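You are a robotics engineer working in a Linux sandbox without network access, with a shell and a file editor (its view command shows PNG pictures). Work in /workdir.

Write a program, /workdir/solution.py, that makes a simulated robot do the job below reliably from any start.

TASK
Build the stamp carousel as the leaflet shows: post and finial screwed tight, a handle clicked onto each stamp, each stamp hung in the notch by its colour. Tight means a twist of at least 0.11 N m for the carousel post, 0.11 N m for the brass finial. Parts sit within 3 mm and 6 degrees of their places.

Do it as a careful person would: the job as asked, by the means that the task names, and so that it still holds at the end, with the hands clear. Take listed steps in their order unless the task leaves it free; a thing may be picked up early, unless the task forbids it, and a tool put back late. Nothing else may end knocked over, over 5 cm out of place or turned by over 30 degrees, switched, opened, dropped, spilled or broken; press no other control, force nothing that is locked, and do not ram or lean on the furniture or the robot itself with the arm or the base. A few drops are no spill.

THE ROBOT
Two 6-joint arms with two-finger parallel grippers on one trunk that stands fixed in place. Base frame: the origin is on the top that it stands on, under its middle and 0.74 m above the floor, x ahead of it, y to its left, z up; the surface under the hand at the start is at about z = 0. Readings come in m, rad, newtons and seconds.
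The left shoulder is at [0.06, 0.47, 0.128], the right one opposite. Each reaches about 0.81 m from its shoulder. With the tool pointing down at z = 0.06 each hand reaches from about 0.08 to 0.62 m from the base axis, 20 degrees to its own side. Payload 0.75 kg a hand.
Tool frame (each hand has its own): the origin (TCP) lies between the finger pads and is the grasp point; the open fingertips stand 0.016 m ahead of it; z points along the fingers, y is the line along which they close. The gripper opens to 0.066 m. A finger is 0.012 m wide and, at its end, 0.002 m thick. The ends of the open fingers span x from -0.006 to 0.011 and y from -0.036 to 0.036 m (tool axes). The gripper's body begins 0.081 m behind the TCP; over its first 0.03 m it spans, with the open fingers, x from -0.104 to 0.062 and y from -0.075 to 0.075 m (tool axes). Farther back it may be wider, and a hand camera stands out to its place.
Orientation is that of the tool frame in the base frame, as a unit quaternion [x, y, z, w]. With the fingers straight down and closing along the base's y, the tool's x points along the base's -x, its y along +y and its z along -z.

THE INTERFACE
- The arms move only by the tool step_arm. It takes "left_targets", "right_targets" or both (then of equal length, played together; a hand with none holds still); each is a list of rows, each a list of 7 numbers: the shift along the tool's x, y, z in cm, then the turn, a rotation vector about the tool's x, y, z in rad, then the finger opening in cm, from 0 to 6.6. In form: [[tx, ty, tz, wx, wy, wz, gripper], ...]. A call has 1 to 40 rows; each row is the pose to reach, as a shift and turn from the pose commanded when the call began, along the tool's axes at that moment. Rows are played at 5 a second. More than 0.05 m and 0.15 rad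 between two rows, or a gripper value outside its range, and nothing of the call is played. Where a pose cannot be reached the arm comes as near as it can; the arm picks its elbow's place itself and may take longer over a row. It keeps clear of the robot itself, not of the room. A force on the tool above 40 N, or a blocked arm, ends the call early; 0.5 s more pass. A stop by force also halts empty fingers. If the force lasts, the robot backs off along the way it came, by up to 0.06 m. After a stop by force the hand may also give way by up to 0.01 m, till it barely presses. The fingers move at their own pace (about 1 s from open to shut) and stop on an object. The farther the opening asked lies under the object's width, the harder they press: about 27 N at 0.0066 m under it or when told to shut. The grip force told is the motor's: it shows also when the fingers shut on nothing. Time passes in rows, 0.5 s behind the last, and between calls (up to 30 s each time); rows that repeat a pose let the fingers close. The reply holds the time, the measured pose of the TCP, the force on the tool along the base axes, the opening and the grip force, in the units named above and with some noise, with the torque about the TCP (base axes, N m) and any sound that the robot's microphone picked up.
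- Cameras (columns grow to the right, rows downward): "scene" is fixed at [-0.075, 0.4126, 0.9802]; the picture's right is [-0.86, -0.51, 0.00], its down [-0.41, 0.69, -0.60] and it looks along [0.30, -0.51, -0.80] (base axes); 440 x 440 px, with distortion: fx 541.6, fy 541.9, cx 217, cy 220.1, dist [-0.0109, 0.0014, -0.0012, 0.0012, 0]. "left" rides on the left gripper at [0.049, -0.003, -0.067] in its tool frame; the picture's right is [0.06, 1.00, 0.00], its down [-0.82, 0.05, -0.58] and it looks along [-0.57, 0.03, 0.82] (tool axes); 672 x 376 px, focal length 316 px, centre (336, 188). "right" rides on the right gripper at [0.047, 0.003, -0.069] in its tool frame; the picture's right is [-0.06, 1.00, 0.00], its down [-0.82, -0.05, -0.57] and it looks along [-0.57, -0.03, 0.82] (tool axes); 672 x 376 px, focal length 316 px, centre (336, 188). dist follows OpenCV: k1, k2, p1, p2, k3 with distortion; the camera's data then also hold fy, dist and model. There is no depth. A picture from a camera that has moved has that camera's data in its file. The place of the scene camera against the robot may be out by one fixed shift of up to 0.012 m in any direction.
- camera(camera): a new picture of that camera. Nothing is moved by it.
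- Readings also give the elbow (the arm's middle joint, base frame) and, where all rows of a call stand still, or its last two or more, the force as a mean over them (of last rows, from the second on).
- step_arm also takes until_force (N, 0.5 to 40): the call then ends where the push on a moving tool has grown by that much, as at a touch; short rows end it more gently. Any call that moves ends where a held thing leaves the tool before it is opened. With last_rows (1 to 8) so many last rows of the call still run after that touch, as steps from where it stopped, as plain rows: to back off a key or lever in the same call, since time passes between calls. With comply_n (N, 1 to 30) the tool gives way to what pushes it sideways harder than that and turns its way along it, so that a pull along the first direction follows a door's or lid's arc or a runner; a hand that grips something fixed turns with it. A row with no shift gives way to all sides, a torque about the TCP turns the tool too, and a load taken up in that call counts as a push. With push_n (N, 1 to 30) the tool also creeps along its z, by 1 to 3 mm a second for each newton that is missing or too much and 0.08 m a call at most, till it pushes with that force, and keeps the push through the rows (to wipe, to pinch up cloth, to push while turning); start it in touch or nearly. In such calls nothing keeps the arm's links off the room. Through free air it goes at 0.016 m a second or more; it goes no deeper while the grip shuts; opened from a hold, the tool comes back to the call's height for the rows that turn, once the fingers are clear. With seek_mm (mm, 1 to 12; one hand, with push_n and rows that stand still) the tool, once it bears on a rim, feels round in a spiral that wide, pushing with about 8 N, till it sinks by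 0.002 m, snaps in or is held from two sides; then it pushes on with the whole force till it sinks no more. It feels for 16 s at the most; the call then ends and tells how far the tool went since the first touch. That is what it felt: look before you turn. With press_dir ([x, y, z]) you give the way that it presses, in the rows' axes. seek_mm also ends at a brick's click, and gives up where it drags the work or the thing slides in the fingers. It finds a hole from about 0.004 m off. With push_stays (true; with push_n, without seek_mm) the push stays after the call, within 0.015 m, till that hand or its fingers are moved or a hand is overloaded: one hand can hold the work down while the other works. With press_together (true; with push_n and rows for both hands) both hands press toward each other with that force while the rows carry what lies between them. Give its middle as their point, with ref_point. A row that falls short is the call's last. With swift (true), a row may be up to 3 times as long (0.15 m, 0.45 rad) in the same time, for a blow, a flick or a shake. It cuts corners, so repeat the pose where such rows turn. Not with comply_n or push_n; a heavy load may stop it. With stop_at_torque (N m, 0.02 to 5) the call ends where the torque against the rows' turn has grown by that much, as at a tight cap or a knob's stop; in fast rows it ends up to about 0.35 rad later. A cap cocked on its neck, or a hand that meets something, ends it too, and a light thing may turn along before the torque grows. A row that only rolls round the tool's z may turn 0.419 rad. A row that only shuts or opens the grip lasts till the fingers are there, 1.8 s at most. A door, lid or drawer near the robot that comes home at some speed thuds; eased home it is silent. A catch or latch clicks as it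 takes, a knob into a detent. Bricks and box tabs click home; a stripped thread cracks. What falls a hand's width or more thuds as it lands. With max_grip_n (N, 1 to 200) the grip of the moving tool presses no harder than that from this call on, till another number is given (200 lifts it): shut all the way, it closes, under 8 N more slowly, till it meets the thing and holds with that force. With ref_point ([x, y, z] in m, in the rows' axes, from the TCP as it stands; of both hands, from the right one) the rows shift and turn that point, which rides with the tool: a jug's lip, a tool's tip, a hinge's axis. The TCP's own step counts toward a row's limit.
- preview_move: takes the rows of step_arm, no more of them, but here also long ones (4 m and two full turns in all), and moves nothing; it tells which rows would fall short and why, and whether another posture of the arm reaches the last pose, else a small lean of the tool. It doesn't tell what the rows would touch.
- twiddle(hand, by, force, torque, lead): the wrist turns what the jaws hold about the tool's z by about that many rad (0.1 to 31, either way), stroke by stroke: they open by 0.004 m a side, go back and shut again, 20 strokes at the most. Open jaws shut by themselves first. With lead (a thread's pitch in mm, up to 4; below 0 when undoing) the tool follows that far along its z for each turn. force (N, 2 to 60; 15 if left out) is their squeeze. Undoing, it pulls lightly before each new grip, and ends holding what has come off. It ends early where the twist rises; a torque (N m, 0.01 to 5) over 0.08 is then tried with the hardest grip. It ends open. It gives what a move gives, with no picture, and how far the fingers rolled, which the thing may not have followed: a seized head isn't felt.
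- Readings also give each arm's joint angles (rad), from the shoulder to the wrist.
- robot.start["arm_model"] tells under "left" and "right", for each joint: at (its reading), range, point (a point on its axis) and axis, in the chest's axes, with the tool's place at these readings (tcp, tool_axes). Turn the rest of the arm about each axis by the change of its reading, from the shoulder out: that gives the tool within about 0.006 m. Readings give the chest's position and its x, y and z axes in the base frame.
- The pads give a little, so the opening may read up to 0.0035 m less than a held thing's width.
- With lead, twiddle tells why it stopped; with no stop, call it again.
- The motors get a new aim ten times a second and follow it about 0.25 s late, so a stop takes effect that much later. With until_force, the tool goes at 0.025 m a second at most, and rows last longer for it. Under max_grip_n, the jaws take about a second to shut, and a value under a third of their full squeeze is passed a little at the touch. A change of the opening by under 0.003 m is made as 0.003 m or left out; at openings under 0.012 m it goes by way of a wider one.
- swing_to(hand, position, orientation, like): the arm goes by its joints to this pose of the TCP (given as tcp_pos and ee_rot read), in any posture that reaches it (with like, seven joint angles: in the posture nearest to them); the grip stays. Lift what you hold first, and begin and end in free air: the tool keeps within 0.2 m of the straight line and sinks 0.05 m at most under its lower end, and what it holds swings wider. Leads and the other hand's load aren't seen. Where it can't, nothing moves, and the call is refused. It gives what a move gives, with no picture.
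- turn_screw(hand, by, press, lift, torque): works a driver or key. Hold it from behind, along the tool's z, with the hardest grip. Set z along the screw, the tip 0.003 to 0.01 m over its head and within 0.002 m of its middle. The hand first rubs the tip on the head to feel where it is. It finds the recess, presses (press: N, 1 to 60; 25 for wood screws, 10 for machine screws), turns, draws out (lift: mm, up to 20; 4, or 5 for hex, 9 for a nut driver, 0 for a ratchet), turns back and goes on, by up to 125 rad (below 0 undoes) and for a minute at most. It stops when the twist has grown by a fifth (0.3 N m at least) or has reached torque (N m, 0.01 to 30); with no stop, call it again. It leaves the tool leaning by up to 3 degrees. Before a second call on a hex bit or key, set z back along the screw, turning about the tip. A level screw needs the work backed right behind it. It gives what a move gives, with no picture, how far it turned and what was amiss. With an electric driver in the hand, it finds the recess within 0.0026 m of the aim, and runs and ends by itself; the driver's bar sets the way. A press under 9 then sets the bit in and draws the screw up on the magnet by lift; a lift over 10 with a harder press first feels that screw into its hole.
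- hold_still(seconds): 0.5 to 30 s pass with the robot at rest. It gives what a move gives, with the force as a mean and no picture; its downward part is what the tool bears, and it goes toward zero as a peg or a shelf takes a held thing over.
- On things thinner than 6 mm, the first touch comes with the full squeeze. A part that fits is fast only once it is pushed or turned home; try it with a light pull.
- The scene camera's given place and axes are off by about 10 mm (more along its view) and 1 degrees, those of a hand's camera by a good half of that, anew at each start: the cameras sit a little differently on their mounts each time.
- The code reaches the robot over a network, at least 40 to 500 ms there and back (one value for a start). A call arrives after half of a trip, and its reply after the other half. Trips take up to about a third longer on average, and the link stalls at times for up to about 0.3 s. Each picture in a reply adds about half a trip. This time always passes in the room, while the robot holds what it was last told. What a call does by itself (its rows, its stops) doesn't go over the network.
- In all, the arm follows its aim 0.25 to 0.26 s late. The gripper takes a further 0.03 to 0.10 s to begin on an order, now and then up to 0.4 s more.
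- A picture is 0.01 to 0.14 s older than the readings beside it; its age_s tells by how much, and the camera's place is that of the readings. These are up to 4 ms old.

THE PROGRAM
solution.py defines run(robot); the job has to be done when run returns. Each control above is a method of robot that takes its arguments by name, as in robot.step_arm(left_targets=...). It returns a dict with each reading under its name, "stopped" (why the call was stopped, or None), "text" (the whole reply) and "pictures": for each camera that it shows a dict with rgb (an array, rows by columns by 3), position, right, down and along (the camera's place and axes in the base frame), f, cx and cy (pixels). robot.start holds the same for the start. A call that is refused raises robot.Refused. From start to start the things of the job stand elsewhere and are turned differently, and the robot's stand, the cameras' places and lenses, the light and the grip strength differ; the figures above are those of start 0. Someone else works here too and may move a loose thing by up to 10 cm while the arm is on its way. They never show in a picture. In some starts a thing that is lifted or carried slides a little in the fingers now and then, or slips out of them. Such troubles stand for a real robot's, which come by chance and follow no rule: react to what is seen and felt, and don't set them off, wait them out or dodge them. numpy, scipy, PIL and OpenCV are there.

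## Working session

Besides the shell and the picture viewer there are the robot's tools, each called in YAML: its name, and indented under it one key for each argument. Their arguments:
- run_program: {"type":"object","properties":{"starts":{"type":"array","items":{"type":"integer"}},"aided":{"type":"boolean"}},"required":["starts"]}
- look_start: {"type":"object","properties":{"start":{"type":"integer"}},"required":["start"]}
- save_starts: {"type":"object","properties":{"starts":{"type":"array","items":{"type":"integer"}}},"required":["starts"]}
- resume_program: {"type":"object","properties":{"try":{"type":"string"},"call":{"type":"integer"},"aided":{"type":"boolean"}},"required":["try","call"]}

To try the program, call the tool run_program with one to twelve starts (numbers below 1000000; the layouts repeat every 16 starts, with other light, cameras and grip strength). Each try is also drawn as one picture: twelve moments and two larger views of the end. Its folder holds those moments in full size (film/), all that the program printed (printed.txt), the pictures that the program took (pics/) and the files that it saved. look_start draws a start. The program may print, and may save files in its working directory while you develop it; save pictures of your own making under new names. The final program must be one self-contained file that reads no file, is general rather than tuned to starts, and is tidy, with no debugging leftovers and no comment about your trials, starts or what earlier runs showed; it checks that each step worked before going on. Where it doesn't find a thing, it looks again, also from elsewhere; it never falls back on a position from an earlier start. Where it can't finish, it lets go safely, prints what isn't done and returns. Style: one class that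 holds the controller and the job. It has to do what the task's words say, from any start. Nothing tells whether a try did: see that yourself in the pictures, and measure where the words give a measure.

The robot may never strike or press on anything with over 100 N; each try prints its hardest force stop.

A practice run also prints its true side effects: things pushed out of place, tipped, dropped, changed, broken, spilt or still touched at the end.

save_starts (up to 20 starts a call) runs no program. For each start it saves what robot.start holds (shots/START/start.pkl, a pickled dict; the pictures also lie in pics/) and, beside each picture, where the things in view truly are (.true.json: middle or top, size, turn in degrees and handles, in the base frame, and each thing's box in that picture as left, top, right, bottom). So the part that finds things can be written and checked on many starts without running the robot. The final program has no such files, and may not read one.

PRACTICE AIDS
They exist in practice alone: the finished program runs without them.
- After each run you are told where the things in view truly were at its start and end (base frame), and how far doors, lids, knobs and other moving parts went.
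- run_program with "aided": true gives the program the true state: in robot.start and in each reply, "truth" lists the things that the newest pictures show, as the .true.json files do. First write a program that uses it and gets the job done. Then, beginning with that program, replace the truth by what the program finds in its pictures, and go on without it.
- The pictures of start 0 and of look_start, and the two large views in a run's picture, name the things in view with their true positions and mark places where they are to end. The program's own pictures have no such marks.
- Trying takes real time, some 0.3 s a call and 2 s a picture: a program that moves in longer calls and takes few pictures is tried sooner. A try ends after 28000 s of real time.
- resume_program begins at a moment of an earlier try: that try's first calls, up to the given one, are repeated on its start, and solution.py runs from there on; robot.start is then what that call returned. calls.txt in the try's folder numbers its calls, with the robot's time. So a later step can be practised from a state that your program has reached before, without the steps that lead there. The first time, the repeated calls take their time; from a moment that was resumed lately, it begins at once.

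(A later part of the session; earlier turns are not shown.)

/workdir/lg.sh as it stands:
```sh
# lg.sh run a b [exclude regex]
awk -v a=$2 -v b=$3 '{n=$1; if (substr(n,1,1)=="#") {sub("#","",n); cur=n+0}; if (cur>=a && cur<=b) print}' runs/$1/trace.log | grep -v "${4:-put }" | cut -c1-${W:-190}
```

run_program:
  starts: [32,33,44,46,41,36,39,35]
  aided: true

```text
start 32: the program ran to its end; ended at 1094 s after 801 calls; force stops 0; side effects: none; picture: runs/033_start32/film.png
truly, at the start (base frame, m): carousel foot middle [0.264, -0.175, 0.019], turned 45.0 degrees; carousel wheel middle [0.423, -0.415, 0.012], turned 5.0 degrees; red stamp block middle [0.218, -0.015, 0.015], turned 58.0 degrees; yellow stamp block middle [0.277, 0.068, 0.015], turned -104.0 degrees; green stamp block middle [0.165, -0.31, 0.015], turned 109.0 degrees; blue stamp block middle [0.198, 0.078, 0.015], turned -26.0 degrees; purple stamp block middle [0.199, 0.152, 0.015], turned -133.0 degrees; pink stamp block middle [0.455, 0.105, 0.015], turned -94.0 degrees; carousel post middle [0.259, -0.339, 0.053], turned 105.0 degrees; brass finial middle [0.289, -0.423, 0.014], turned -102.0 degrees; stamp handle middle [0.418, 0.02, 0.022], turned 13.0 degrees; stamp handle middle [0.356, 0.0, 0.012], turned 159.0 degrees; stamp handle middle [0.415, -0.115, 0.012], turned -99.0 degrees; stamp handle middle [0.544, 0.076, 0.011], turned 159.0 degrees; stamp handle middle [0.465, -0.011, 0.038], turned 90.0 degrees; stamp handle middle [0.48, -0.158, 0.011], turned -60.0 degrees
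truly, at the end (base frame, m): carousel foot middle [0.263, -0.175, 0.019], turned 44.0 degrees; carousel wheel middle [0.263, -0.175, 0.108], turned 54.0 degrees; red stamp block middle [0.31, -0.208, 0.062], turned -12.0 degrees; blue stamp block middle [0.216, -0.141, 0.062], turned -156.0 degrees; purple stamp block middle [0.211, -0.198, 0.062], turned 37.0 degrees; pink stamp block middle [0.258, -0.232, 0.062], turned 134.0 degrees; carousel post middle [0.263, -0.175, 0.079], turned 118.0 degrees; brass finial middle [0.263, -0.175, 0.134], turned 107.0 degrees; stamp handle middle [0.27, -0.118, 0.094], turned -66.0 degrees; stamp handle middle [0.216, -0.141, 0.094], turned 24.0 degrees; stamp handle middle [0.211, -0.198, 0.094], turned 34.0 degrees; stamp handle middle [0.258, -0.232, 0.094], turned -126.0 degrees; stamp handle middle [0.31, -0.208, 0.094], turned 47.0 degrees; stamp handle middle [0.315, -0.151, 0.094], turned 173.0 degrees; iron chase middle [0.332, 0.405, 0.009], turned -90.0 degrees; letter t block middle [0.265, 0.27, 0.012], turned -86.0 degrees
#800 The carousel is built.
#801 TRUE red r57 t1 z-46 tilt0; blu r58 t0 z-46 tilt0; pur r57 t-0 z-46 tilt0; pin r57 t1 z-46 tilt0
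#801 clock 1093.8 cpu 68 calls 801

start 33: the program ran to its end; ended at 1018 s after 777 calls; force stops 0; side effects: none; picture: runs/033_start33/film.png
truly, at the start (base frame, m): carousel foot middle [0.341, -0.211, 0.019], turned -11.0 degrees; carousel wheel middle [0.391, -0.445, 0.012], turned -170.0 degrees; red stamp block middle [0.184, -0.231, 0.015], turned -75.0 degrees; yellow stamp block middle [0.228, 0.069, 0.015], turned 19.0 degrees; green stamp block middle [0.315, 0.077, 0.015], turned 34.0 degrees; blue stamp block middle [0.602, 0.069, 0.015], turned 142.0 degrees; purple stamp block middle [0.203, -0.052, 0.015], turned 68.0 degrees; pink stamp block middle [0.265, -0.103, 0.015], turned 86.0 degrees; carousel post middle [0.254, -0.358, 0.053], turned 59.0 degrees; brass finial middle [0.201, -0.319, 0.014], turned -26.0 degrees; stamp handle middle [0.351, 0.085, 0.012], turned -28.0 degrees; stamp handle middle [0.366, -0.025, 0.012], turned -18.0 degrees; stamp handle middle [0.421, -0.105, 0.011], turned -82.0 degrees; stamp handle middle [0.48, 0.06, 0.038], turned 90.0 degrees; stamp handle middle [0.48, 0.005, 0.038], turned 90.0 degrees; stamp handle middle [0.516, -0.076, 0.011], turned -28.0 degrees
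truly, at the end (base frame, m): carousel foot middle [0.341, -0.211, 0.019], turned -9.0 degrees; carousel wheel middle [0.341, -0.211, 0.108], turned -132.0 degrees; red stamp block middle [0.298, -0.172, 0.062], turned 30.0 degrees; yellow stamp block middle [0.284, -0.229, 0.062], turned 36.0 degrees; green stamp block middle [0.329, -0.267, 0.062], turned -90.0 degrees; blue stamp block middle [0.384, -0.249, 0.062], turned 155.0 degrees; purple stamp block middle [0.395, -0.192, 0.062], turned -100.0 degrees; pink stamp block middle [0.353, -0.155, 0.062], turned -67.0 degrees; brass finial middle [0.341, -0.211, 0.134], turned 136.0 degrees; stamp handle middle [0.329, -0.267, 0.094], turned -71.0 degrees; stamp handle middle [0.395, -0.192, 0.094], turned 178.0 degrees; stamp handle middle [0.353, -0.155, 0.094], turned -71.0 degrees; stamp handle middle [0.284, -0.229, 0.094], turned -152.0 degrees; stamp handle middle [0.298, -0.172, 0.094], turned -31.0 degrees; stamp handle middle [0.384, -0.249, 0.094], turned 59.0 degrees; iron chase middle [0.332, 0.405, 0.009], turned -90.0 degrees
#776 The carousel is built.
#777 TRUE red r58 t-0 z-46 tilt0; yel r60 t-0 z-46 tilt0; gre r57 t-0 z-46 tilt0; blu r57 t1 z-46 tilt0; pur r57 t1 z-46 tilt0; pin r57 t-0 z-46 tilt0
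#777 clock 1017.8 cpu 69 calls 777

start 44: the program ran to its end; ended at 1192 s after 877 calls; force stops 0; side effects: none; picture: runs/033_start44/film.png
truly, at the start (base frame, m): carousel foot middle [0.336, -0.135, 0.019], turned 131.0 degrees; carousel wheel middle [0.418, -0.407, 0.012], turned 16.0 degrees; red stamp block middle [0.452, -0.262, 0.015], turned -158.0 degrees; yellow stamp block middle [0.159, -0.12, 0.015], turned 65.0 degrees; green stamp block middle [0.155, -0.317, 0.015], turned -35.0 degrees; blue stamp block middle [0.243, 0.159, 0.015], turned 29.0 degrees; purple stamp block middle [0.253, 0.091, 0.015], turned 19.0 degrees; pink stamp block middle [0.414, 0.193, 0.015], turned 10.0 degrees; carousel post middle [0.219, -0.233, 0.053], turned 104.0 degrees; brass finial middle [0.242, -0.423, 0.014], turned 31.0 degrees; stamp handle middle [0.361, 0.07, 0.012], turned -120.0 degrees; stamp handle middle [0.318, 0.047, 0.011], turned 159.0 degrees; stamp handle middle [0.451, 0.009, 0.021], turned 142.0 degrees; stamp handle middle [0.48, 0.11, 0.038], turned 90.0 degrees; stamp handle middle [0.48, 0.055, 0.038], turned 90.0 degrees; stamp handle middle [0.492, -0.111, 0.012], turned 110.0 degrees
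truly, at the end (base frame, m): carousel foot middle [0.335, -0.135, 0.019], turned 128.0 degrees; carousel wheel middle [0.335, -0.135, 0.108], turned 66.0 degrees; yellow stamp block middle [0.382, -0.101, 0.062], turned -125.0 degrees; green stamp block middle [0.329, -0.077, 0.062], turned -39.0 degrees; blue stamp block middle [0.283, -0.112, 0.062], turned 130.0 degrees; purple stamp block middle [0.289, -0.169, 0.062], turned 2.0 degrees; pink stamp block middle [0.342, -0.192, 0.062], turned -152.0 degrees; carousel post middle [0.335, -0.135, 0.079], turned 98.0 degrees; brass finial middle [0.335, -0.135, 0.134], turned -144.0 degrees; stamp handle middle [0.329, -0.077, 0.094], turned -43.0 degrees; stamp handle middle [0.283, -0.112, 0.094], turned 159.0 degrees; stamp handle middle [0.382, -0.101, 0.094], turned 151.0 degrees; stamp handle middle [0.387, -0.158, 0.094], turned 142.0 degrees; stamp handle middle [0.342, -0.192, 0.094], turned -110.0 degrees; iron chase middle [0.332, 0.455, 0.009], turned -90.0 degrees; letter t block middle [0.265, 0.32, 0.012], turned -86.0 degrees
#391 Trouble: the wheel has been turned
#876 The carousel is built.
#877 TRUE red r57 t0 z-46 tilt0; yel r58 t-0 z-46 tilt0; gre r58 t-0 z-46 tilt0; blu r57 t0 z-46 tilt0; pur r57 t0 z-46 tilt0; pin r57 t1 z-46 tilt0
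#877 clock 1191.8 cpu 70 calls 877

start 46: the program ran to its end; ended at 1103 s after 888 calls; force stops 0; side effects: none; picture: runs/033_start46/film.png
truly, at the start (base frame, m): carousel foot middle [0.378, -0.143, 0.019], turned -86.0 degrees; carousel wheel middle [0.348, -0.432, 0.012], turned 80.0 degrees; red stamp block middle [0.176, 0.213, 0.015], turned 116.0 degrees; yellow stamp block middle [0.148, 0.028, 0.015], turned -47.0 degrees; green stamp block middle [0.358, 0.185, 0.015], turned 165.0 degrees; blue stamp block middle [0.119, -0.069, 0.015], turned 8.0 degrees; purple stamp block middle [0.232, 0.028, 0.015], turned -153.0 degrees; pink stamp block middle [0.27, -0.283, 0.015], turned -10.0 degrees; carousel post middle [0.359, -0.311, 0.053], turned 53.0 degrees; brass finial middle [0.083, -0.349, 0.014], turned -89.0 degrees; stamp handle middle [0.362, 0.115, 0.011], turned 149.0 degrees; stamp handle middle [0.425, 0.065, 0.022], turned -90.0 degrees; stamp handle middle [0.351, 0.025, 0.011], turned -14.0 degrees; stamp handle middle [0.538, 0.109, 0.011], turned -122.0 degrees; stamp handle middle [0.48, 0.055, 0.038], turned 90.0 degrees; stamp handle middle [0.495, -0.066, 0.011], turned 40.0 degrees
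truly, at the end (base frame, m): carousel foot middle [0.374, -0.142, 0.019], turned -80.0 degrees; carousel wheel middle [0.373, -0.142, 0.108], turned 125.0 degrees; green stamp block middle [0.321, -0.118, 0.062], turned -157.0 degrees; blue stamp block middle [0.326, -0.176, 0.062], turned 30.0 degrees; purple stamp block middle [0.378, -0.2, 0.062], turned -125.0 degrees; pink stamp block middle [0.425, -0.167, 0.062], turned 91.0 degrees; carousel post middle [0.374, -0.142, 0.079], turned 66.0 degrees; brass finial middle [0.374, -0.142, 0.134], turned -7.0 degrees; stamp handle middle [0.321, -0.118, 0.094], turned 50.0 degrees; stamp handle middle [0.326, -0.176, 0.094], turned 66.0 degrees; stamp handle middle [0.425, -0.167, 0.094], turned -4.0 degrees; stamp handle middle [0.378, -0.2, 0.094], turned 59.0 degrees; stamp handle middle [0.368, -0.085, 0.094], turned 169.0 degrees; stamp handle middle [0.42, -0.109, 0.094], turned 134.0 degrees; iron chase middle [0.332, 0.455, 0.009], turned -90.0 degrees; letter t block middle [0.265, 0.32, 0.012], turned -86.0 degrees
#157 Trouble: the finial is not where it was
#887 The carousel is built.
#888 TRUE gre r57 t0 z-46 tilt0; blu r58 t1 z-46 tilt0; pur r58 t-0 z-46 tilt0; pin r58 t-1 z-46 tilt0
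#888 clock 1102.6 cpu 70 calls 888

start 41: the program ran to its end; ended at 1362 s after 960 calls; force stops 0; side effects: none; picture: runs/033_start41/film.png
truly, at the start (base frame, m): carousel foot middle [0.3, -0.111, 0.019], turned -95.0 degrees; carousel wheel middle [0.309, -0.332, 0.012], turned 94.0 degrees; red stamp block middle [0.182, 0.163, 0.015], turned 36.0 degrees; green stamp block middle [0.061, -0.155, 0.015], turned -68.0 degrees; blue stamp block middle [0.439, 0.109, 0.015], turned -150.0 degrees; purple stamp block middle [0.404, -0.193, 0.015], turned 72.0 degrees; pink stamp block middle [0.148, 0.004, 0.015], turned 29.0 degrees; carousel post middle [0.127, -0.197, 0.053], turned 87.0 degrees; brass finial middle [0.174, -0.4, 0.014], turned 137.0 degrees; stamp handle middle [0.309, 0.124, 0.019], turned 99.0 degrees; stamp handle middle [0.299, 0.052, 0.038], turned 96.0 degrees; stamp handle middle [0.32, 0.006, 0.022], turned 18.0 degrees; stamp handle middle [0.511, 0.129, 0.012], turned 5.0 degrees; stamp handle middle [0.359, 0.058, 0.038], turned 96.0 degrees; stamp handle middle [0.414, -0.012, 0.012], turned 147.0 degrees; peg board middle [0.329, 0.055, 0.009], turned -84.0 degrees
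truly, at the end (base frame, m): carousel foot middle [0.299, -0.111, 0.019], turned -85.0 degrees; carousel wheel middle [0.299, -0.111, 0.108], turned 123.0 degrees; yellow stamp block middle [0.297, -0.053, 0.062], turned 18.0 degrees; green stamp block middle [0.248, -0.084, 0.062], turned -130.0 degrees; blue stamp block middle [0.25, -0.142, 0.062], turned 72.0 degrees; purple stamp block middle [0.303, -0.168, 0.062], turned -25.0 degrees; pink stamp block middle [0.35, -0.137, 0.062], turned -127.0 degrees; brass finial middle [0.299, -0.111, 0.134], turned 168.0 degrees; stamp handle middle [0.25, -0.142, 0.094], turned 36.0 degrees; stamp handle middle [0.297, -0.053, 0.094], turned 99.0 degrees; stamp handle middle [0.349, -0.077, 0.094], turned -160.0 degrees; stamp handle middle [0.35, -0.137, 0.094], turned -97.0 degrees; stamp handle middle [0.248, -0.084, 0.094], turned 44.0 degrees; stamp handle middle [0.303, -0.168, 0.094], turned 94.0 degrees; iron chase middle [0.282, 0.455, 0.009], turned -90.0 degrees; letter y block middle [0.29, 0.32, 0.012], turned -93.0 degrees
#36 Trouble: the right arm cannot reach along a line
#74 Trouble: the right arm cannot reach along a line
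#249 Trouble: the finial is not where it was
#959 The carousel is built.
#960 TRUE yel r58 t-1 z-46 tilt0; gre r58 t-1 z-46 tilt0; blu r58 t-1 z-46 tilt0; pur r57 t1 z-46 tilt0; pin r57 t-0 z-46 tilt0
#960 clock 1362.0 cpu 86 calls 960

start 36: the program ran to its end; ended at 1131 s after 773 calls; force stops 0; side effects: none; picture: runs/033_start36/film.png
truly, at the start (base frame, m): carousel foot middle [0.24, -0.161, 0.019], turned -129.0 degrees; carousel wheel middle [0.374, -0.399, 0.012], turned 97.0 degrees; red stamp block middle [0.178, 0.119, 0.015], turned -166.0 degrees; yellow stamp block middle [0.558, 0.162, 0.015], turned 166.0 degrees; green stamp block middle [0.279, 0.038, 0.015], turned -120.0 degrees; blue stamp block middle [0.436, -0.231, 0.015], turned 88.0 degrees; purple stamp block middle [0.195, -0.029, 0.015], turned 157.0 degrees; pink stamp block middle [0.27, 0.173, 0.015], turned -80.0 degrees; carousel post middle [0.245, -0.302, 0.053], turned 85.0 degrees; brass finial middle [0.184, -0.363, 0.014], turned 149.0 degrees; stamp handle middle [0.342, 0.13, 0.011], turned 109.0 degrees; stamp handle middle [0.391, 0.061, 0.038], turned 82.0 degrees; stamp handle middle [0.315, -0.028, 0.011], turned 60.0 degrees; stamp handle middle [0.447, 0.104, 0.021], turned 127.0 degrees; stamp handle middle [0.46, 0.044, 0.022], turned 19.0 degrees; stamp handle middle [0.474, -0.108, 0.011], turned -42.0 degrees
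truly, at the end (base frame, m): carousel foot middle [0.24, -0.161, 0.019], turned -120.0 degrees; carousel wheel middle [0.24, -0.161, 0.108], turned 151.0 degrees; red stamp block middle [0.267, -0.111, 0.062], turned -166.0 degrees; yellow stamp block middle [0.211, -0.111, 0.062], turned -53.0 degrees; green stamp block middle [0.182, -0.161, 0.062], turned 19.0 degrees; purple stamp block middle [0.269, -0.21, 0.062], turned -163.0 degrees; pink stamp block middle [0.297, -0.159, 0.062], turned -141.0 degrees; brass finial middle [0.24, -0.161, 0.134], turned 161.0 degrees; stamp handle middle [0.269, -0.21, 0.094], turned 146.0 degrees; stamp handle middle [0.267, -0.111, 0.094], turned 6.0 degrees; stamp handle middle [0.212, -0.211, 0.094], turned -126.0 degrees; stamp handle middle [0.182, -0.161, 0.094], turned -46.0 degrees; stamp handle middle [0.211, -0.111, 0.094], turned -75.0 degrees; stamp handle middle [0.297, -0.159, 0.094], turned -29.0 degrees; iron chase middle [0.332, 0.455, 0.009], turned -90.0 degrees; letter t block middle [0.265, 0.32, 0.012], turned -86.0 degrees
#138 Trouble: the right arm was stopped: out of reach
#772 The carousel is built.
#773 TRUE red r57 t1 z-46 tilt0; yel r58 t-1 z-46 tilt0; gre r58 t-1 z-46 tilt0; pur r57 t-0 z-46 tilt0
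#773 clock 1130.3 cpu 61 calls 773

start 39: the program ran to its end; ended at 1126 s after 881 calls; force stops 1, the hardest at 52 N; side effects: none; picture: runs/033_start39/film.png
truly, at the start (base frame, m): carousel foot middle [0.335, -0.145, 0.019], turned -90.0 degrees; carousel wheel middle [0.36, -0.338, 0.012], turned -91.0 degrees; red stamp block middle [0.325, 0.2, 0.015], turned -172.0 degrees; yellow stamp block middle [0.218, 0.009, 0.015], turned 20.0 degrees; green stamp block middle [0.35, -0.03, 0.015], turned 73.0 degrees; blue stamp block middle [0.433, -0.072, 0.015], turned 81.0 degrees; purple stamp block middle [0.181, 0.078, 0.015], turned -51.0 degrees; pink stamp block middle [0.465, -0.222, 0.015], turned 14.0 degrees; carousel post middle [0.189, -0.209, 0.053], turned 73.0 degrees; brass finial middle [0.075, -0.181, 0.014], turned 83.0 degrees; stamp handle middle [0.36, 0.114, 0.011], turned -7.0 degrees; stamp handle middle [0.42, 0.055, 0.038], turned 90.0 degrees; stamp handle middle [0.455, -0.044, 0.011], turned -78.0 degrees; stamp handle middle [0.48, 0.183, 0.011], turned -119.0 degrees; stamp handle middle [0.48, 0.055, 0.038], turned 90.0 degrees; stamp handle middle [0.508, -0.065, 0.011], turned -55.0 degrees
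truly, at the end (base frame, m): carousel foot middle [0.336, -0.144, 0.019], turned -91.0 degrees; carousel wheel middle [0.336, -0.144, 0.108], turned -57.0 degrees; red stamp block middle [0.288, -0.175, 0.062], turned -71.0 degrees; yellow stamp block middle [0.34, -0.201, 0.062], turned 131.0 degrees; pink stamp block middle [0.285, -0.118, 0.062], turned -162.0 degrees; carousel post middle [0.336, -0.144, 0.079], turned 49.0 degrees; brass finial middle [0.336, -0.144, 0.134], turned -152.0 degrees; stamp handle middle [0.387, -0.17, 0.094], turned -166.0 degrees; stamp handle middle [0.288, -0.175, 0.094], turned 147.0 degrees; stamp handle middle [0.285, -0.118, 0.094], turned -70.0 degrees; stamp handle middle [0.384, -0.112, 0.094], turned 88.0 degrees; stamp handle middle [0.34, -0.201, 0.094], turned -105.0 degrees; stamp handle middle [0.332, -0.087, 0.094], turned 136.0 degrees; iron chase middle [0.332, 0.455, 0.009], turned -90.0 degrees; letter y block middle [0.34, 0.32, 0.012], turned -93.0 degrees; letter t block middle [0.265, 0.32, 0.012], turned -86.0 degrees
#436 Trouble: the left arm was stopped: stopped in row 4 (left hand): the force on the tool passed its l
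#559 Trouble: the left arm cannot reach along a line
#880 The carousel is built.
#881 TRUE yel r57 t1 z-46 tilt0; gre r57 t-0 z-46 tilt0; pin r57 t-0 z-46 tilt0
#881 clock 1126.2 cpu 83 calls 881

start 35: the program ran to its end; ended at 2094 s after 1219 calls; force stops 4, the hardest at 43 N; side effects: none; picture: runs/033_start35/film.png
truly, at the start (base frame, m): carousel foot middle [0.357, -0.179, 0.019], turned -93.0 degrees; carousel wheel middle [0.355, -0.379, 0.012], turned -45.0 degrees; red stamp block middle [0.282, 0.123, 0.015], turned 125.0 degrees; yellow stamp block middle [0.341, 0.059, 0.015], turned 76.0 degrees; green stamp block middle [0.214, 0.065, 0.015], turned 141.0 degrees; blue stamp block middle [0.172, -0.173, 0.015], turned -10.0 degrees; purple stamp block middle [0.231, -0.077, 0.015], turned -168.0 degrees; pink stamp block middle [0.479, -0.154, 0.015], turned 9.0 degrees; carousel post middle [0.181, -0.26, 0.053], turned 66.0 degrees; brass finial middle [0.083, -0.303, 0.014], turned 61.0 degrees; stamp handle middle [0.423, 0.116, 0.016], turned 1.0 degrees; stamp handle middle [0.428, 0.046, 0.021], turned 84.0 degrees; stamp handle middle [0.412, -0.034, 0.022], turned -42.0 degrees; stamp handle middle [0.485, 0.201, 0.011], turned 120.0 degrees; stamp handle middle [0.506, 0.005, 0.016], turned -55.0 degrees; stamp handle middle [0.518, -0.027, 0.016], turned 19.0 degrees
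truly, at the end (base frame, m): carousel foot middle [0.438, -0.102, 0.024], turned -84.0 degrees; carousel wheel middle [0.439, -0.11, 0.113], turned -114.0 degrees; red stamp block middle [0.292, -0.226, 0.015], turned 29.0 degrees; yellow stamp block middle [0.355, -0.275, 0.018], turned -103.0 degrees; green stamp block middle [0.444, -0.166, 0.061], turned 152.0 degrees; blue stamp block middle [0.172, -0.127, 0.015], turned 160.0 degrees; purple stamp block middle [0.223, -0.063, 0.015], turned 128.0 degrees; pink stamp block middle [0.493, -0.163, 0.015], turned -14.0 degrees; stamp handle middle [0.327, -0.292, 0.015], turned 129.0 degrees; stamp handle middle [0.172, -0.127, 0.047], turned -59.0 degrees; stamp handle middle [0.292, -0.226, 0.047], turned 28.0 degrees; stamp handle middle [0.445, -0.17, 0.093], turned 84.0 degrees; stamp handle middle [0.223, -0.063, 0.047], turned -171.0 degrees; iron chase middle [0.332, 0.455, 0.009], turned -90.0 degrees; letter t block middle [0.265, 0.32, 0.012], turned -86.0 degrees; letter y block middle [0.34, 0.32, 0.012], turned -93.0 degrees
#569 Trouble: the blue is not where it was
#708 Trouble: the wheel is not where it was
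#762 Trouble: the right arm was stopped: stopped in row 21 (right hand): the force on the tool passed it
#817 Trouble: the right arm was stopped: stopped in row 36 (right hand): the force on the tool passed it
#873 Trouble: the right arm was stopped: stopped in row 21 (right hand): the force on the tool passed it
#929 Trouble: the handle cannot be made out in the hand
#978 Trouble: the right arm was stopped: stopped in row 4 (right hand): the force on the tool passed its
#1098 Trouble: the wheel is not where it was
#1154 Trouble: the wheel is not where it was
#1207 Trouble: the wheel is not where it was
#1218 Not done: the blue stamp, the purple stamp, the pink stamp
#1219 TRUE 
#1219 clock 2092.8 cpu 113 calls 1219
```

```bash
cd /workdir; W=210 bash lg.sh 033_start35 535 770 "press\|check_seat\|settle\|forget handle" | head -90
```

```text
        #535 t884 measure_hold  -> handle[203.1 -18.6  26.8]a[ 99.8   0.6   6.5] in hand [ 3.8  0.3  8.6] w23.2 
        #539 t890 lower L 18.7 -> 1.9
        #542 t894 release L 40.0 -> handle[206.8 -20.7   9.3]a[ 99.8   0.3   7. ]
        #542 t894 put handle[206.8 -20.7   9.4]a[ 99.8   0.    7. ] [206.8 -20.7   9.4] [ 997.6    0.    69.8] -> 
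    #543 t894 relocate [handle[206.1 -19.8  10.4]a[ 99.9   0.6   4.7],handle[505.9  -4.5  20.7]a[ 34.  -92.  -19.5],handle[479.8 -11.9  21.3]a[ 84.1  50.2 -20.2]]
      #543 t894 pick R handle[206.1 -19.8  10.4]a[ 99.9   0.6   4.7] lean45 skew0 price0.0 c0.5 open40
        #546 t907 spot  handle[205.9 -19.5  10.5]a[ 99.8   0.8   5.5] -> handle[204.8 -19.2   9.6]a[ 99.7   1.1   7.6]s0.94/0.8
      #551 t916 place_held R True
        #553 t922 measure_hold  -> handle[ 188.1 -246.5   21.2] in hand [ 4.4  0.1  8. ] w23.2 
        #556 t927 lower R 43.8 -> 2.6
        #559 t931 release R 40.0 -> handle[ 189.1 -245.6    0.6]
        #559 t931 put handle[ 189.1 -245.6    0. ] [ 189.1 -245.6    0. ] [    0.     0.  1000.] -> 
    #560 t931 pick R handle[ 188.8 -245.2    0. ] lean0 skew0.0 price0.0 c0.0 open40
      #562 t934 spot  handle[ 188.8 -244.7    0.1] -> handle[ 188.6 -244.4    0.7]s0.98/1.0
    #567 t943 insert blue[ 168.2 -174.9    0. ]
      #569 t945 measure_hold  -> handle[ 168.4 -174.3   46.8] in hand [ 1.6  0.2  7.8] w23.2 
Trouble: the blue is not where it was
#569 t945 free_hands 
  #571 t948 place_held R True
    #573 t952 measure_hold  -> handle[ 189.2 -245.6   19.5] in hand [ 1.6  0.2  7.8] w23.2 
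    #576 t956 lower R 49.0 -> 2.3
    #579 t960 release R 40.0 -> handle[ 190.5 -244.8    0.3]
    #579 t960 put handle[ 190.5 -244.8    0. ] [ 190.5 -244.8    0. ] [    0.     0.  1000.] -> 
#580 t960 review 
  #614 t1020 forget blue[ 168.2 -175.    -0. ]
  #614 t1020 put blue[ 117.2 -254.8    0. ] [ 117.2 -254.8   -0.2] [  -0.6   -0.1 1000. ] -> 
#614 t1020 add_stamp blue[ 117.2 -254.8    0. ]
  #614 t1020 make_stamp blue[ 117.2 -254.8    0. ]
    #614 t1020 relocate [blue[ 117.2 -254.8    0. ]]
      #614 t1020 pick R blue[ 117.2 -254.8    0. ] lean-15 skew0 price0.0 c0.3 open50
        #616 t1026 spot  blue[ 117.5 -254.5   -0. ] -> blue[ 117.2 -254.4   -0.7]s0.98/0.7
        #619 t1031 forget blue[   -0.    -0. -1000.]
      #620 t1033 place_held R True
        #622 t1035 measure_hold  -> blue[ 175.5 -139.6   19.3] in hand [ 3.3  0.2  9.6] w34.6 
        #625 t1040 lower R 19.6 -> 1.1
        #628 t1044 release R 50.0 -> blue[ 174.9 -139.9   -0.9]
        #628 t1044 put blue[ 174.9 -139.9    0. ] [ 174.9 -139.9    0. ] [    0.     0.  1000.] -> 
    #629 t1044 pick R handle[ 190.6 -245.3    0.1] lean0 skew0.0 price0.0 c-0.4 open40
      #631 t1046 spot  handle[ 190.5 -245.1    0.1] -> handle[ 190.3 -244.5    0.1]s0.95/1.0
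    #636 t1054 insert blue[ 176.  -139.9   -0. ]
      #638 t1057 measure_hold  -> handle[ 174.7 -140.1   45.6] in hand [ 4.5  0.   9.2] w23.2 
      #638 t1057 spot  blue[ 176.  -139.9   -0. ] -> blue[ 175.9 -139.4    0.1]s0.95/0.6
      #640 t1059 measure_hold  -> handle[ 175.7 -139.5   38. ] in hand [ 4.6  0.1  9.1] w23.2 
      #640 t1059 spot  blue[ 176.  -139.9   -0. ] -> blue[ 176.  -139.4    0.1]s0.88/0.6
      #642 t1061 measure_hold  -> handle[ 175.9 -138.8   33.7] in hand [ 4.6  0.1  9. ] w23.2 
      #642 t1061 spot  blue[ 176.  -139.9   -0. ] -> blue[ 176.3 -139.2    0.1]s0.91/0.6
      #646 t1067 lower R 72.0 -> 1.2
      #647 t1067 measure_hold  -> handle[ 175.7 -138.6   21.1] in hand [ 4.8  0.1  8.8] w23.2 
    #650 t1071 release R 40.0 -> handle[ 175.7 -138.6   21.1]
    #650 t1071 put handle[ 175.7 -138.6   19.7] [ 175.7 -138.6   19.7] -> 
  #650 t1071 click handle[ 175.7 -138.6   19.7]
    #652 t1073 spot  handle[ 175.9 -138.4   19.7] -> handle[ 175.8 -138.4   20. ]s0.90/1.0
    #656 t1079 lower R 90.7 -> 1.7
      #659 TEXT heard: snap
  #661 t1086 hang handle[ 175.9 -138.4   19.7]
    #661 t1086 pick R handle[ 175.9 -138.4   19.7] lean0 skew0.0 price0.0 c-0.4 open40
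      #663 t1087 spot  handle[ 176.2 -138.2   19.7] -> handle[ 176.  -137.8   19.2]s0.93/1.6
      #669 t1096 measure_hold  -> handle[ 176.6 -136.2   45.3] in hand [ 1.5  0.2  8.4] w23.2 
    #670 t1102 slide_in handle[   -0.    -0. -1000.]
      #671 t1102 measure_hold  -> handle[397.3 -93.8  75.5] in hand [ 2.1  0.2  7.8] w23.2 
      #671 t1102 spot  wheel[ 352.8 -181.4   96. ] -> wheel[ 352.8 -182.2   96.3]s0.96/1.8
      #673 t1104 measure_hold  -> handle[ 391.3 -104.5   75.4] in hand [ 2.1  0.2  7.8] w23.2 
      #673 t1104 spot  wheel[ 352.8 -181.4   96. ] -> wheel[ 352.9 -182.1   96.8]s0.90/2.3
      #675 t1106 measure_hold  -> handle[ 383.6 -119.1   75.1] in hand [ 2.1  0.1  7.7] w23.2 
      #675 t1106 spot  wheel[ 352.8 -181.4   96. ] -> wheel[ 352.7 -182.5   96.8]s0.93/2.6
      #677 t1108 measure_hold  -> handle[ 377.5 -131.    74.6] in hand [ 1.9 -0.1  7.8] w23.2 
      #677 t1108 spot  wheel[ 352.8 -181.4   96. ] -> wheel[ 352.6 -182.3   96.4]s0.61/2.3
    #679 t1113 lower R 115.8 -> 0.7
    #682 t1117 release R 40.0 -> handle[ 377.7 -130.5   65.5]
      #683 t1117 spot  wheel[ 352.8 -181.4   96. ] -> wheel[ 347.5 -178.2   95.5]s0.89/3.8
    #683 t1117 check_notches  -> yaw -131.8 gre:1[-4.3  1.6 -0. ]s0.68/0.2 blu:0[-0.7  3.8  0. ]s0.28/0.9 red:1[-5.5  2.6 -0. ]s1.00/0.3 yel:1 TRUE red r57 t-0 z-46 tilt0; yel r57 t0 z-47 tilt0; gre r58 t1 z-47
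  #683 t1117 hang handle[ 391.5 -138.1   66.8]
    #683 t1117 pick R handle[ 391.5 -138.1   66.8] lean0 skew0.0 price0.0 c-0.1 open40 5.0
      #685 t1119 spot  handle[ 391.5 -138.1   66.8] -> handle[ 385.5 -135.1   65.2]s0.98/0.8
      #687 t1121 spot  handle[ 391.5 -138.1   66.8] -> handle[ 384.8 -134.7   65.8]s0.89/0.8
    #692 t1129 slide_in handle[   -0.    -0. -1000.]
      #693 t1129 measure_hold  -> handle[ 386.3 -135.9   70.7] in hand [ 3.7 -0.1  8.8] w23.2 
      #693 t1129 spot  wheel[ 352.8 -181.4   96. ] -> wheel[ 347.8 -178.4   95.8]s0.74/2.6
    #695 t1133 lower R 116.8 -> -0.3
    #698 t1137 release R 40.0 -> handle[ 386.8 -135.4   64.5]
      #699 t1137 spot  wheel[ 352.8 -181.4   96. ] -> wheel[ 347.5 -177.1   96.1]s0.56/3.6
    #699 t1137 check_notches  -> yaw -133.1 gre:1[-2.7  1.5 -0. ]s0.13/0.4 blu:0[-1.5  2.7  0. ]s0.52/1.0 red:1[-1.5 -0.1  0. ]s0.21/0.2 yel:1 TRUE red r57 t-0 z-46 tilt1; yel r57 t0 z-47 tilt1; gre r57 t2 z-47
  #699 t1137 hang handle[ 392.4 -139.    66.8]
    #699 t1137 pick R handle[ 392.4 -139.    66.8] lean0 skew0.0 price0.0 c-0.1 open40 5.0
      #701 t1140 spot  handle[ 392.4 -139.    66.8] -> handle[ 388.2 -136.    66.5]s0.54/1.0
      #703 t1142 spot  handle[ 392.4 -139.    66.8] -> handle[ 387.3 -135.7   66.1]s0.98/0.8
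    #707 t1148 slide_in handle[   -0.    -0. -1000.]
      #708 t1148 measure_hold  -> handle[ 387.3 -136.6   70.4] in hand [ 3.8 -0.1  8.9] w23.2 
Trouble: the wheel is not where it was
#708 t1148 free_hands 
```

```bash
cd /workdir && ls && wc -l src/*.py && cat lg.sh && ls tries 2>/dev/null | tail -5
```

```text
__pycache__
an1.py
an2.py
an3.pkl
an3.py
an4.py
an5.py
an6.py
an7.pkl
an7.py
an8.py
an9.py
build.py
cs.py
ctl.py
d1.py
d10.py
d2.py
d3.pkl
d3.py
d4.pkl
d4.py
d5.py
d6.py
d7.py
d8.py
d9.py
dbg.py
dev.py
e1.py
e2.py
e3.py
e4.py
e5.py
e6.py
e7.py
e8.py
ed.py
exp.py
f1.py
f10.py
f11.py
f12.py
f13.py
f14.py
f15.py
f16.py
f17.py
f18.py
f2.py
f3.py
f4.py
f5.py
f6.py
f7.py
f8.py
f9.py
g1.py
g2.py
h1.py
h10.py
h11.py
h12.py
h13.py
h2.py
h3.py
h4.py
h5.py
h6.py
h7.py
h8.py
h9.py
kin.py
lg.sh
lint.py
mk.py
mont.py
p1.py
p2.py
pics
pp.sh
replay.py
rp.py
runs
shots
sol.py
solution.py
solution_029.py
src
src_026
src_027
src_029
src_old
start0
t1.py
t2.py
t3.py
t4.py
t5.py
t6.py
t7.py
t8.py
t9.py
tr.py
trace.txt
v
vis.py
    82 src/a_head.py
   105 src/b_arm.py
   168 src/c_parts.py
   250 src/d_vision.py
    72 src/e_world.py
    50 src/f_class.py
   236 src/g_see.py
   102 src/h_room.py
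   134 src/i_plan.py
   154 src/j_move.py
   121 src/k_look.py
   293 src/l_hand.py
   212 src/m_job.py
  1979 total
# lg.sh run a b [exclude regex]
awk -v a=$2 -v b=$3 '{n=$1; if (substr(n,1,1)=="#") {sub("#","",n); cur=n+0}; if (cur>=a && cur<=b) print}' runs/$1/trace.log | grep -v "${4:-put }" | cut -c1-${W:-190}
```

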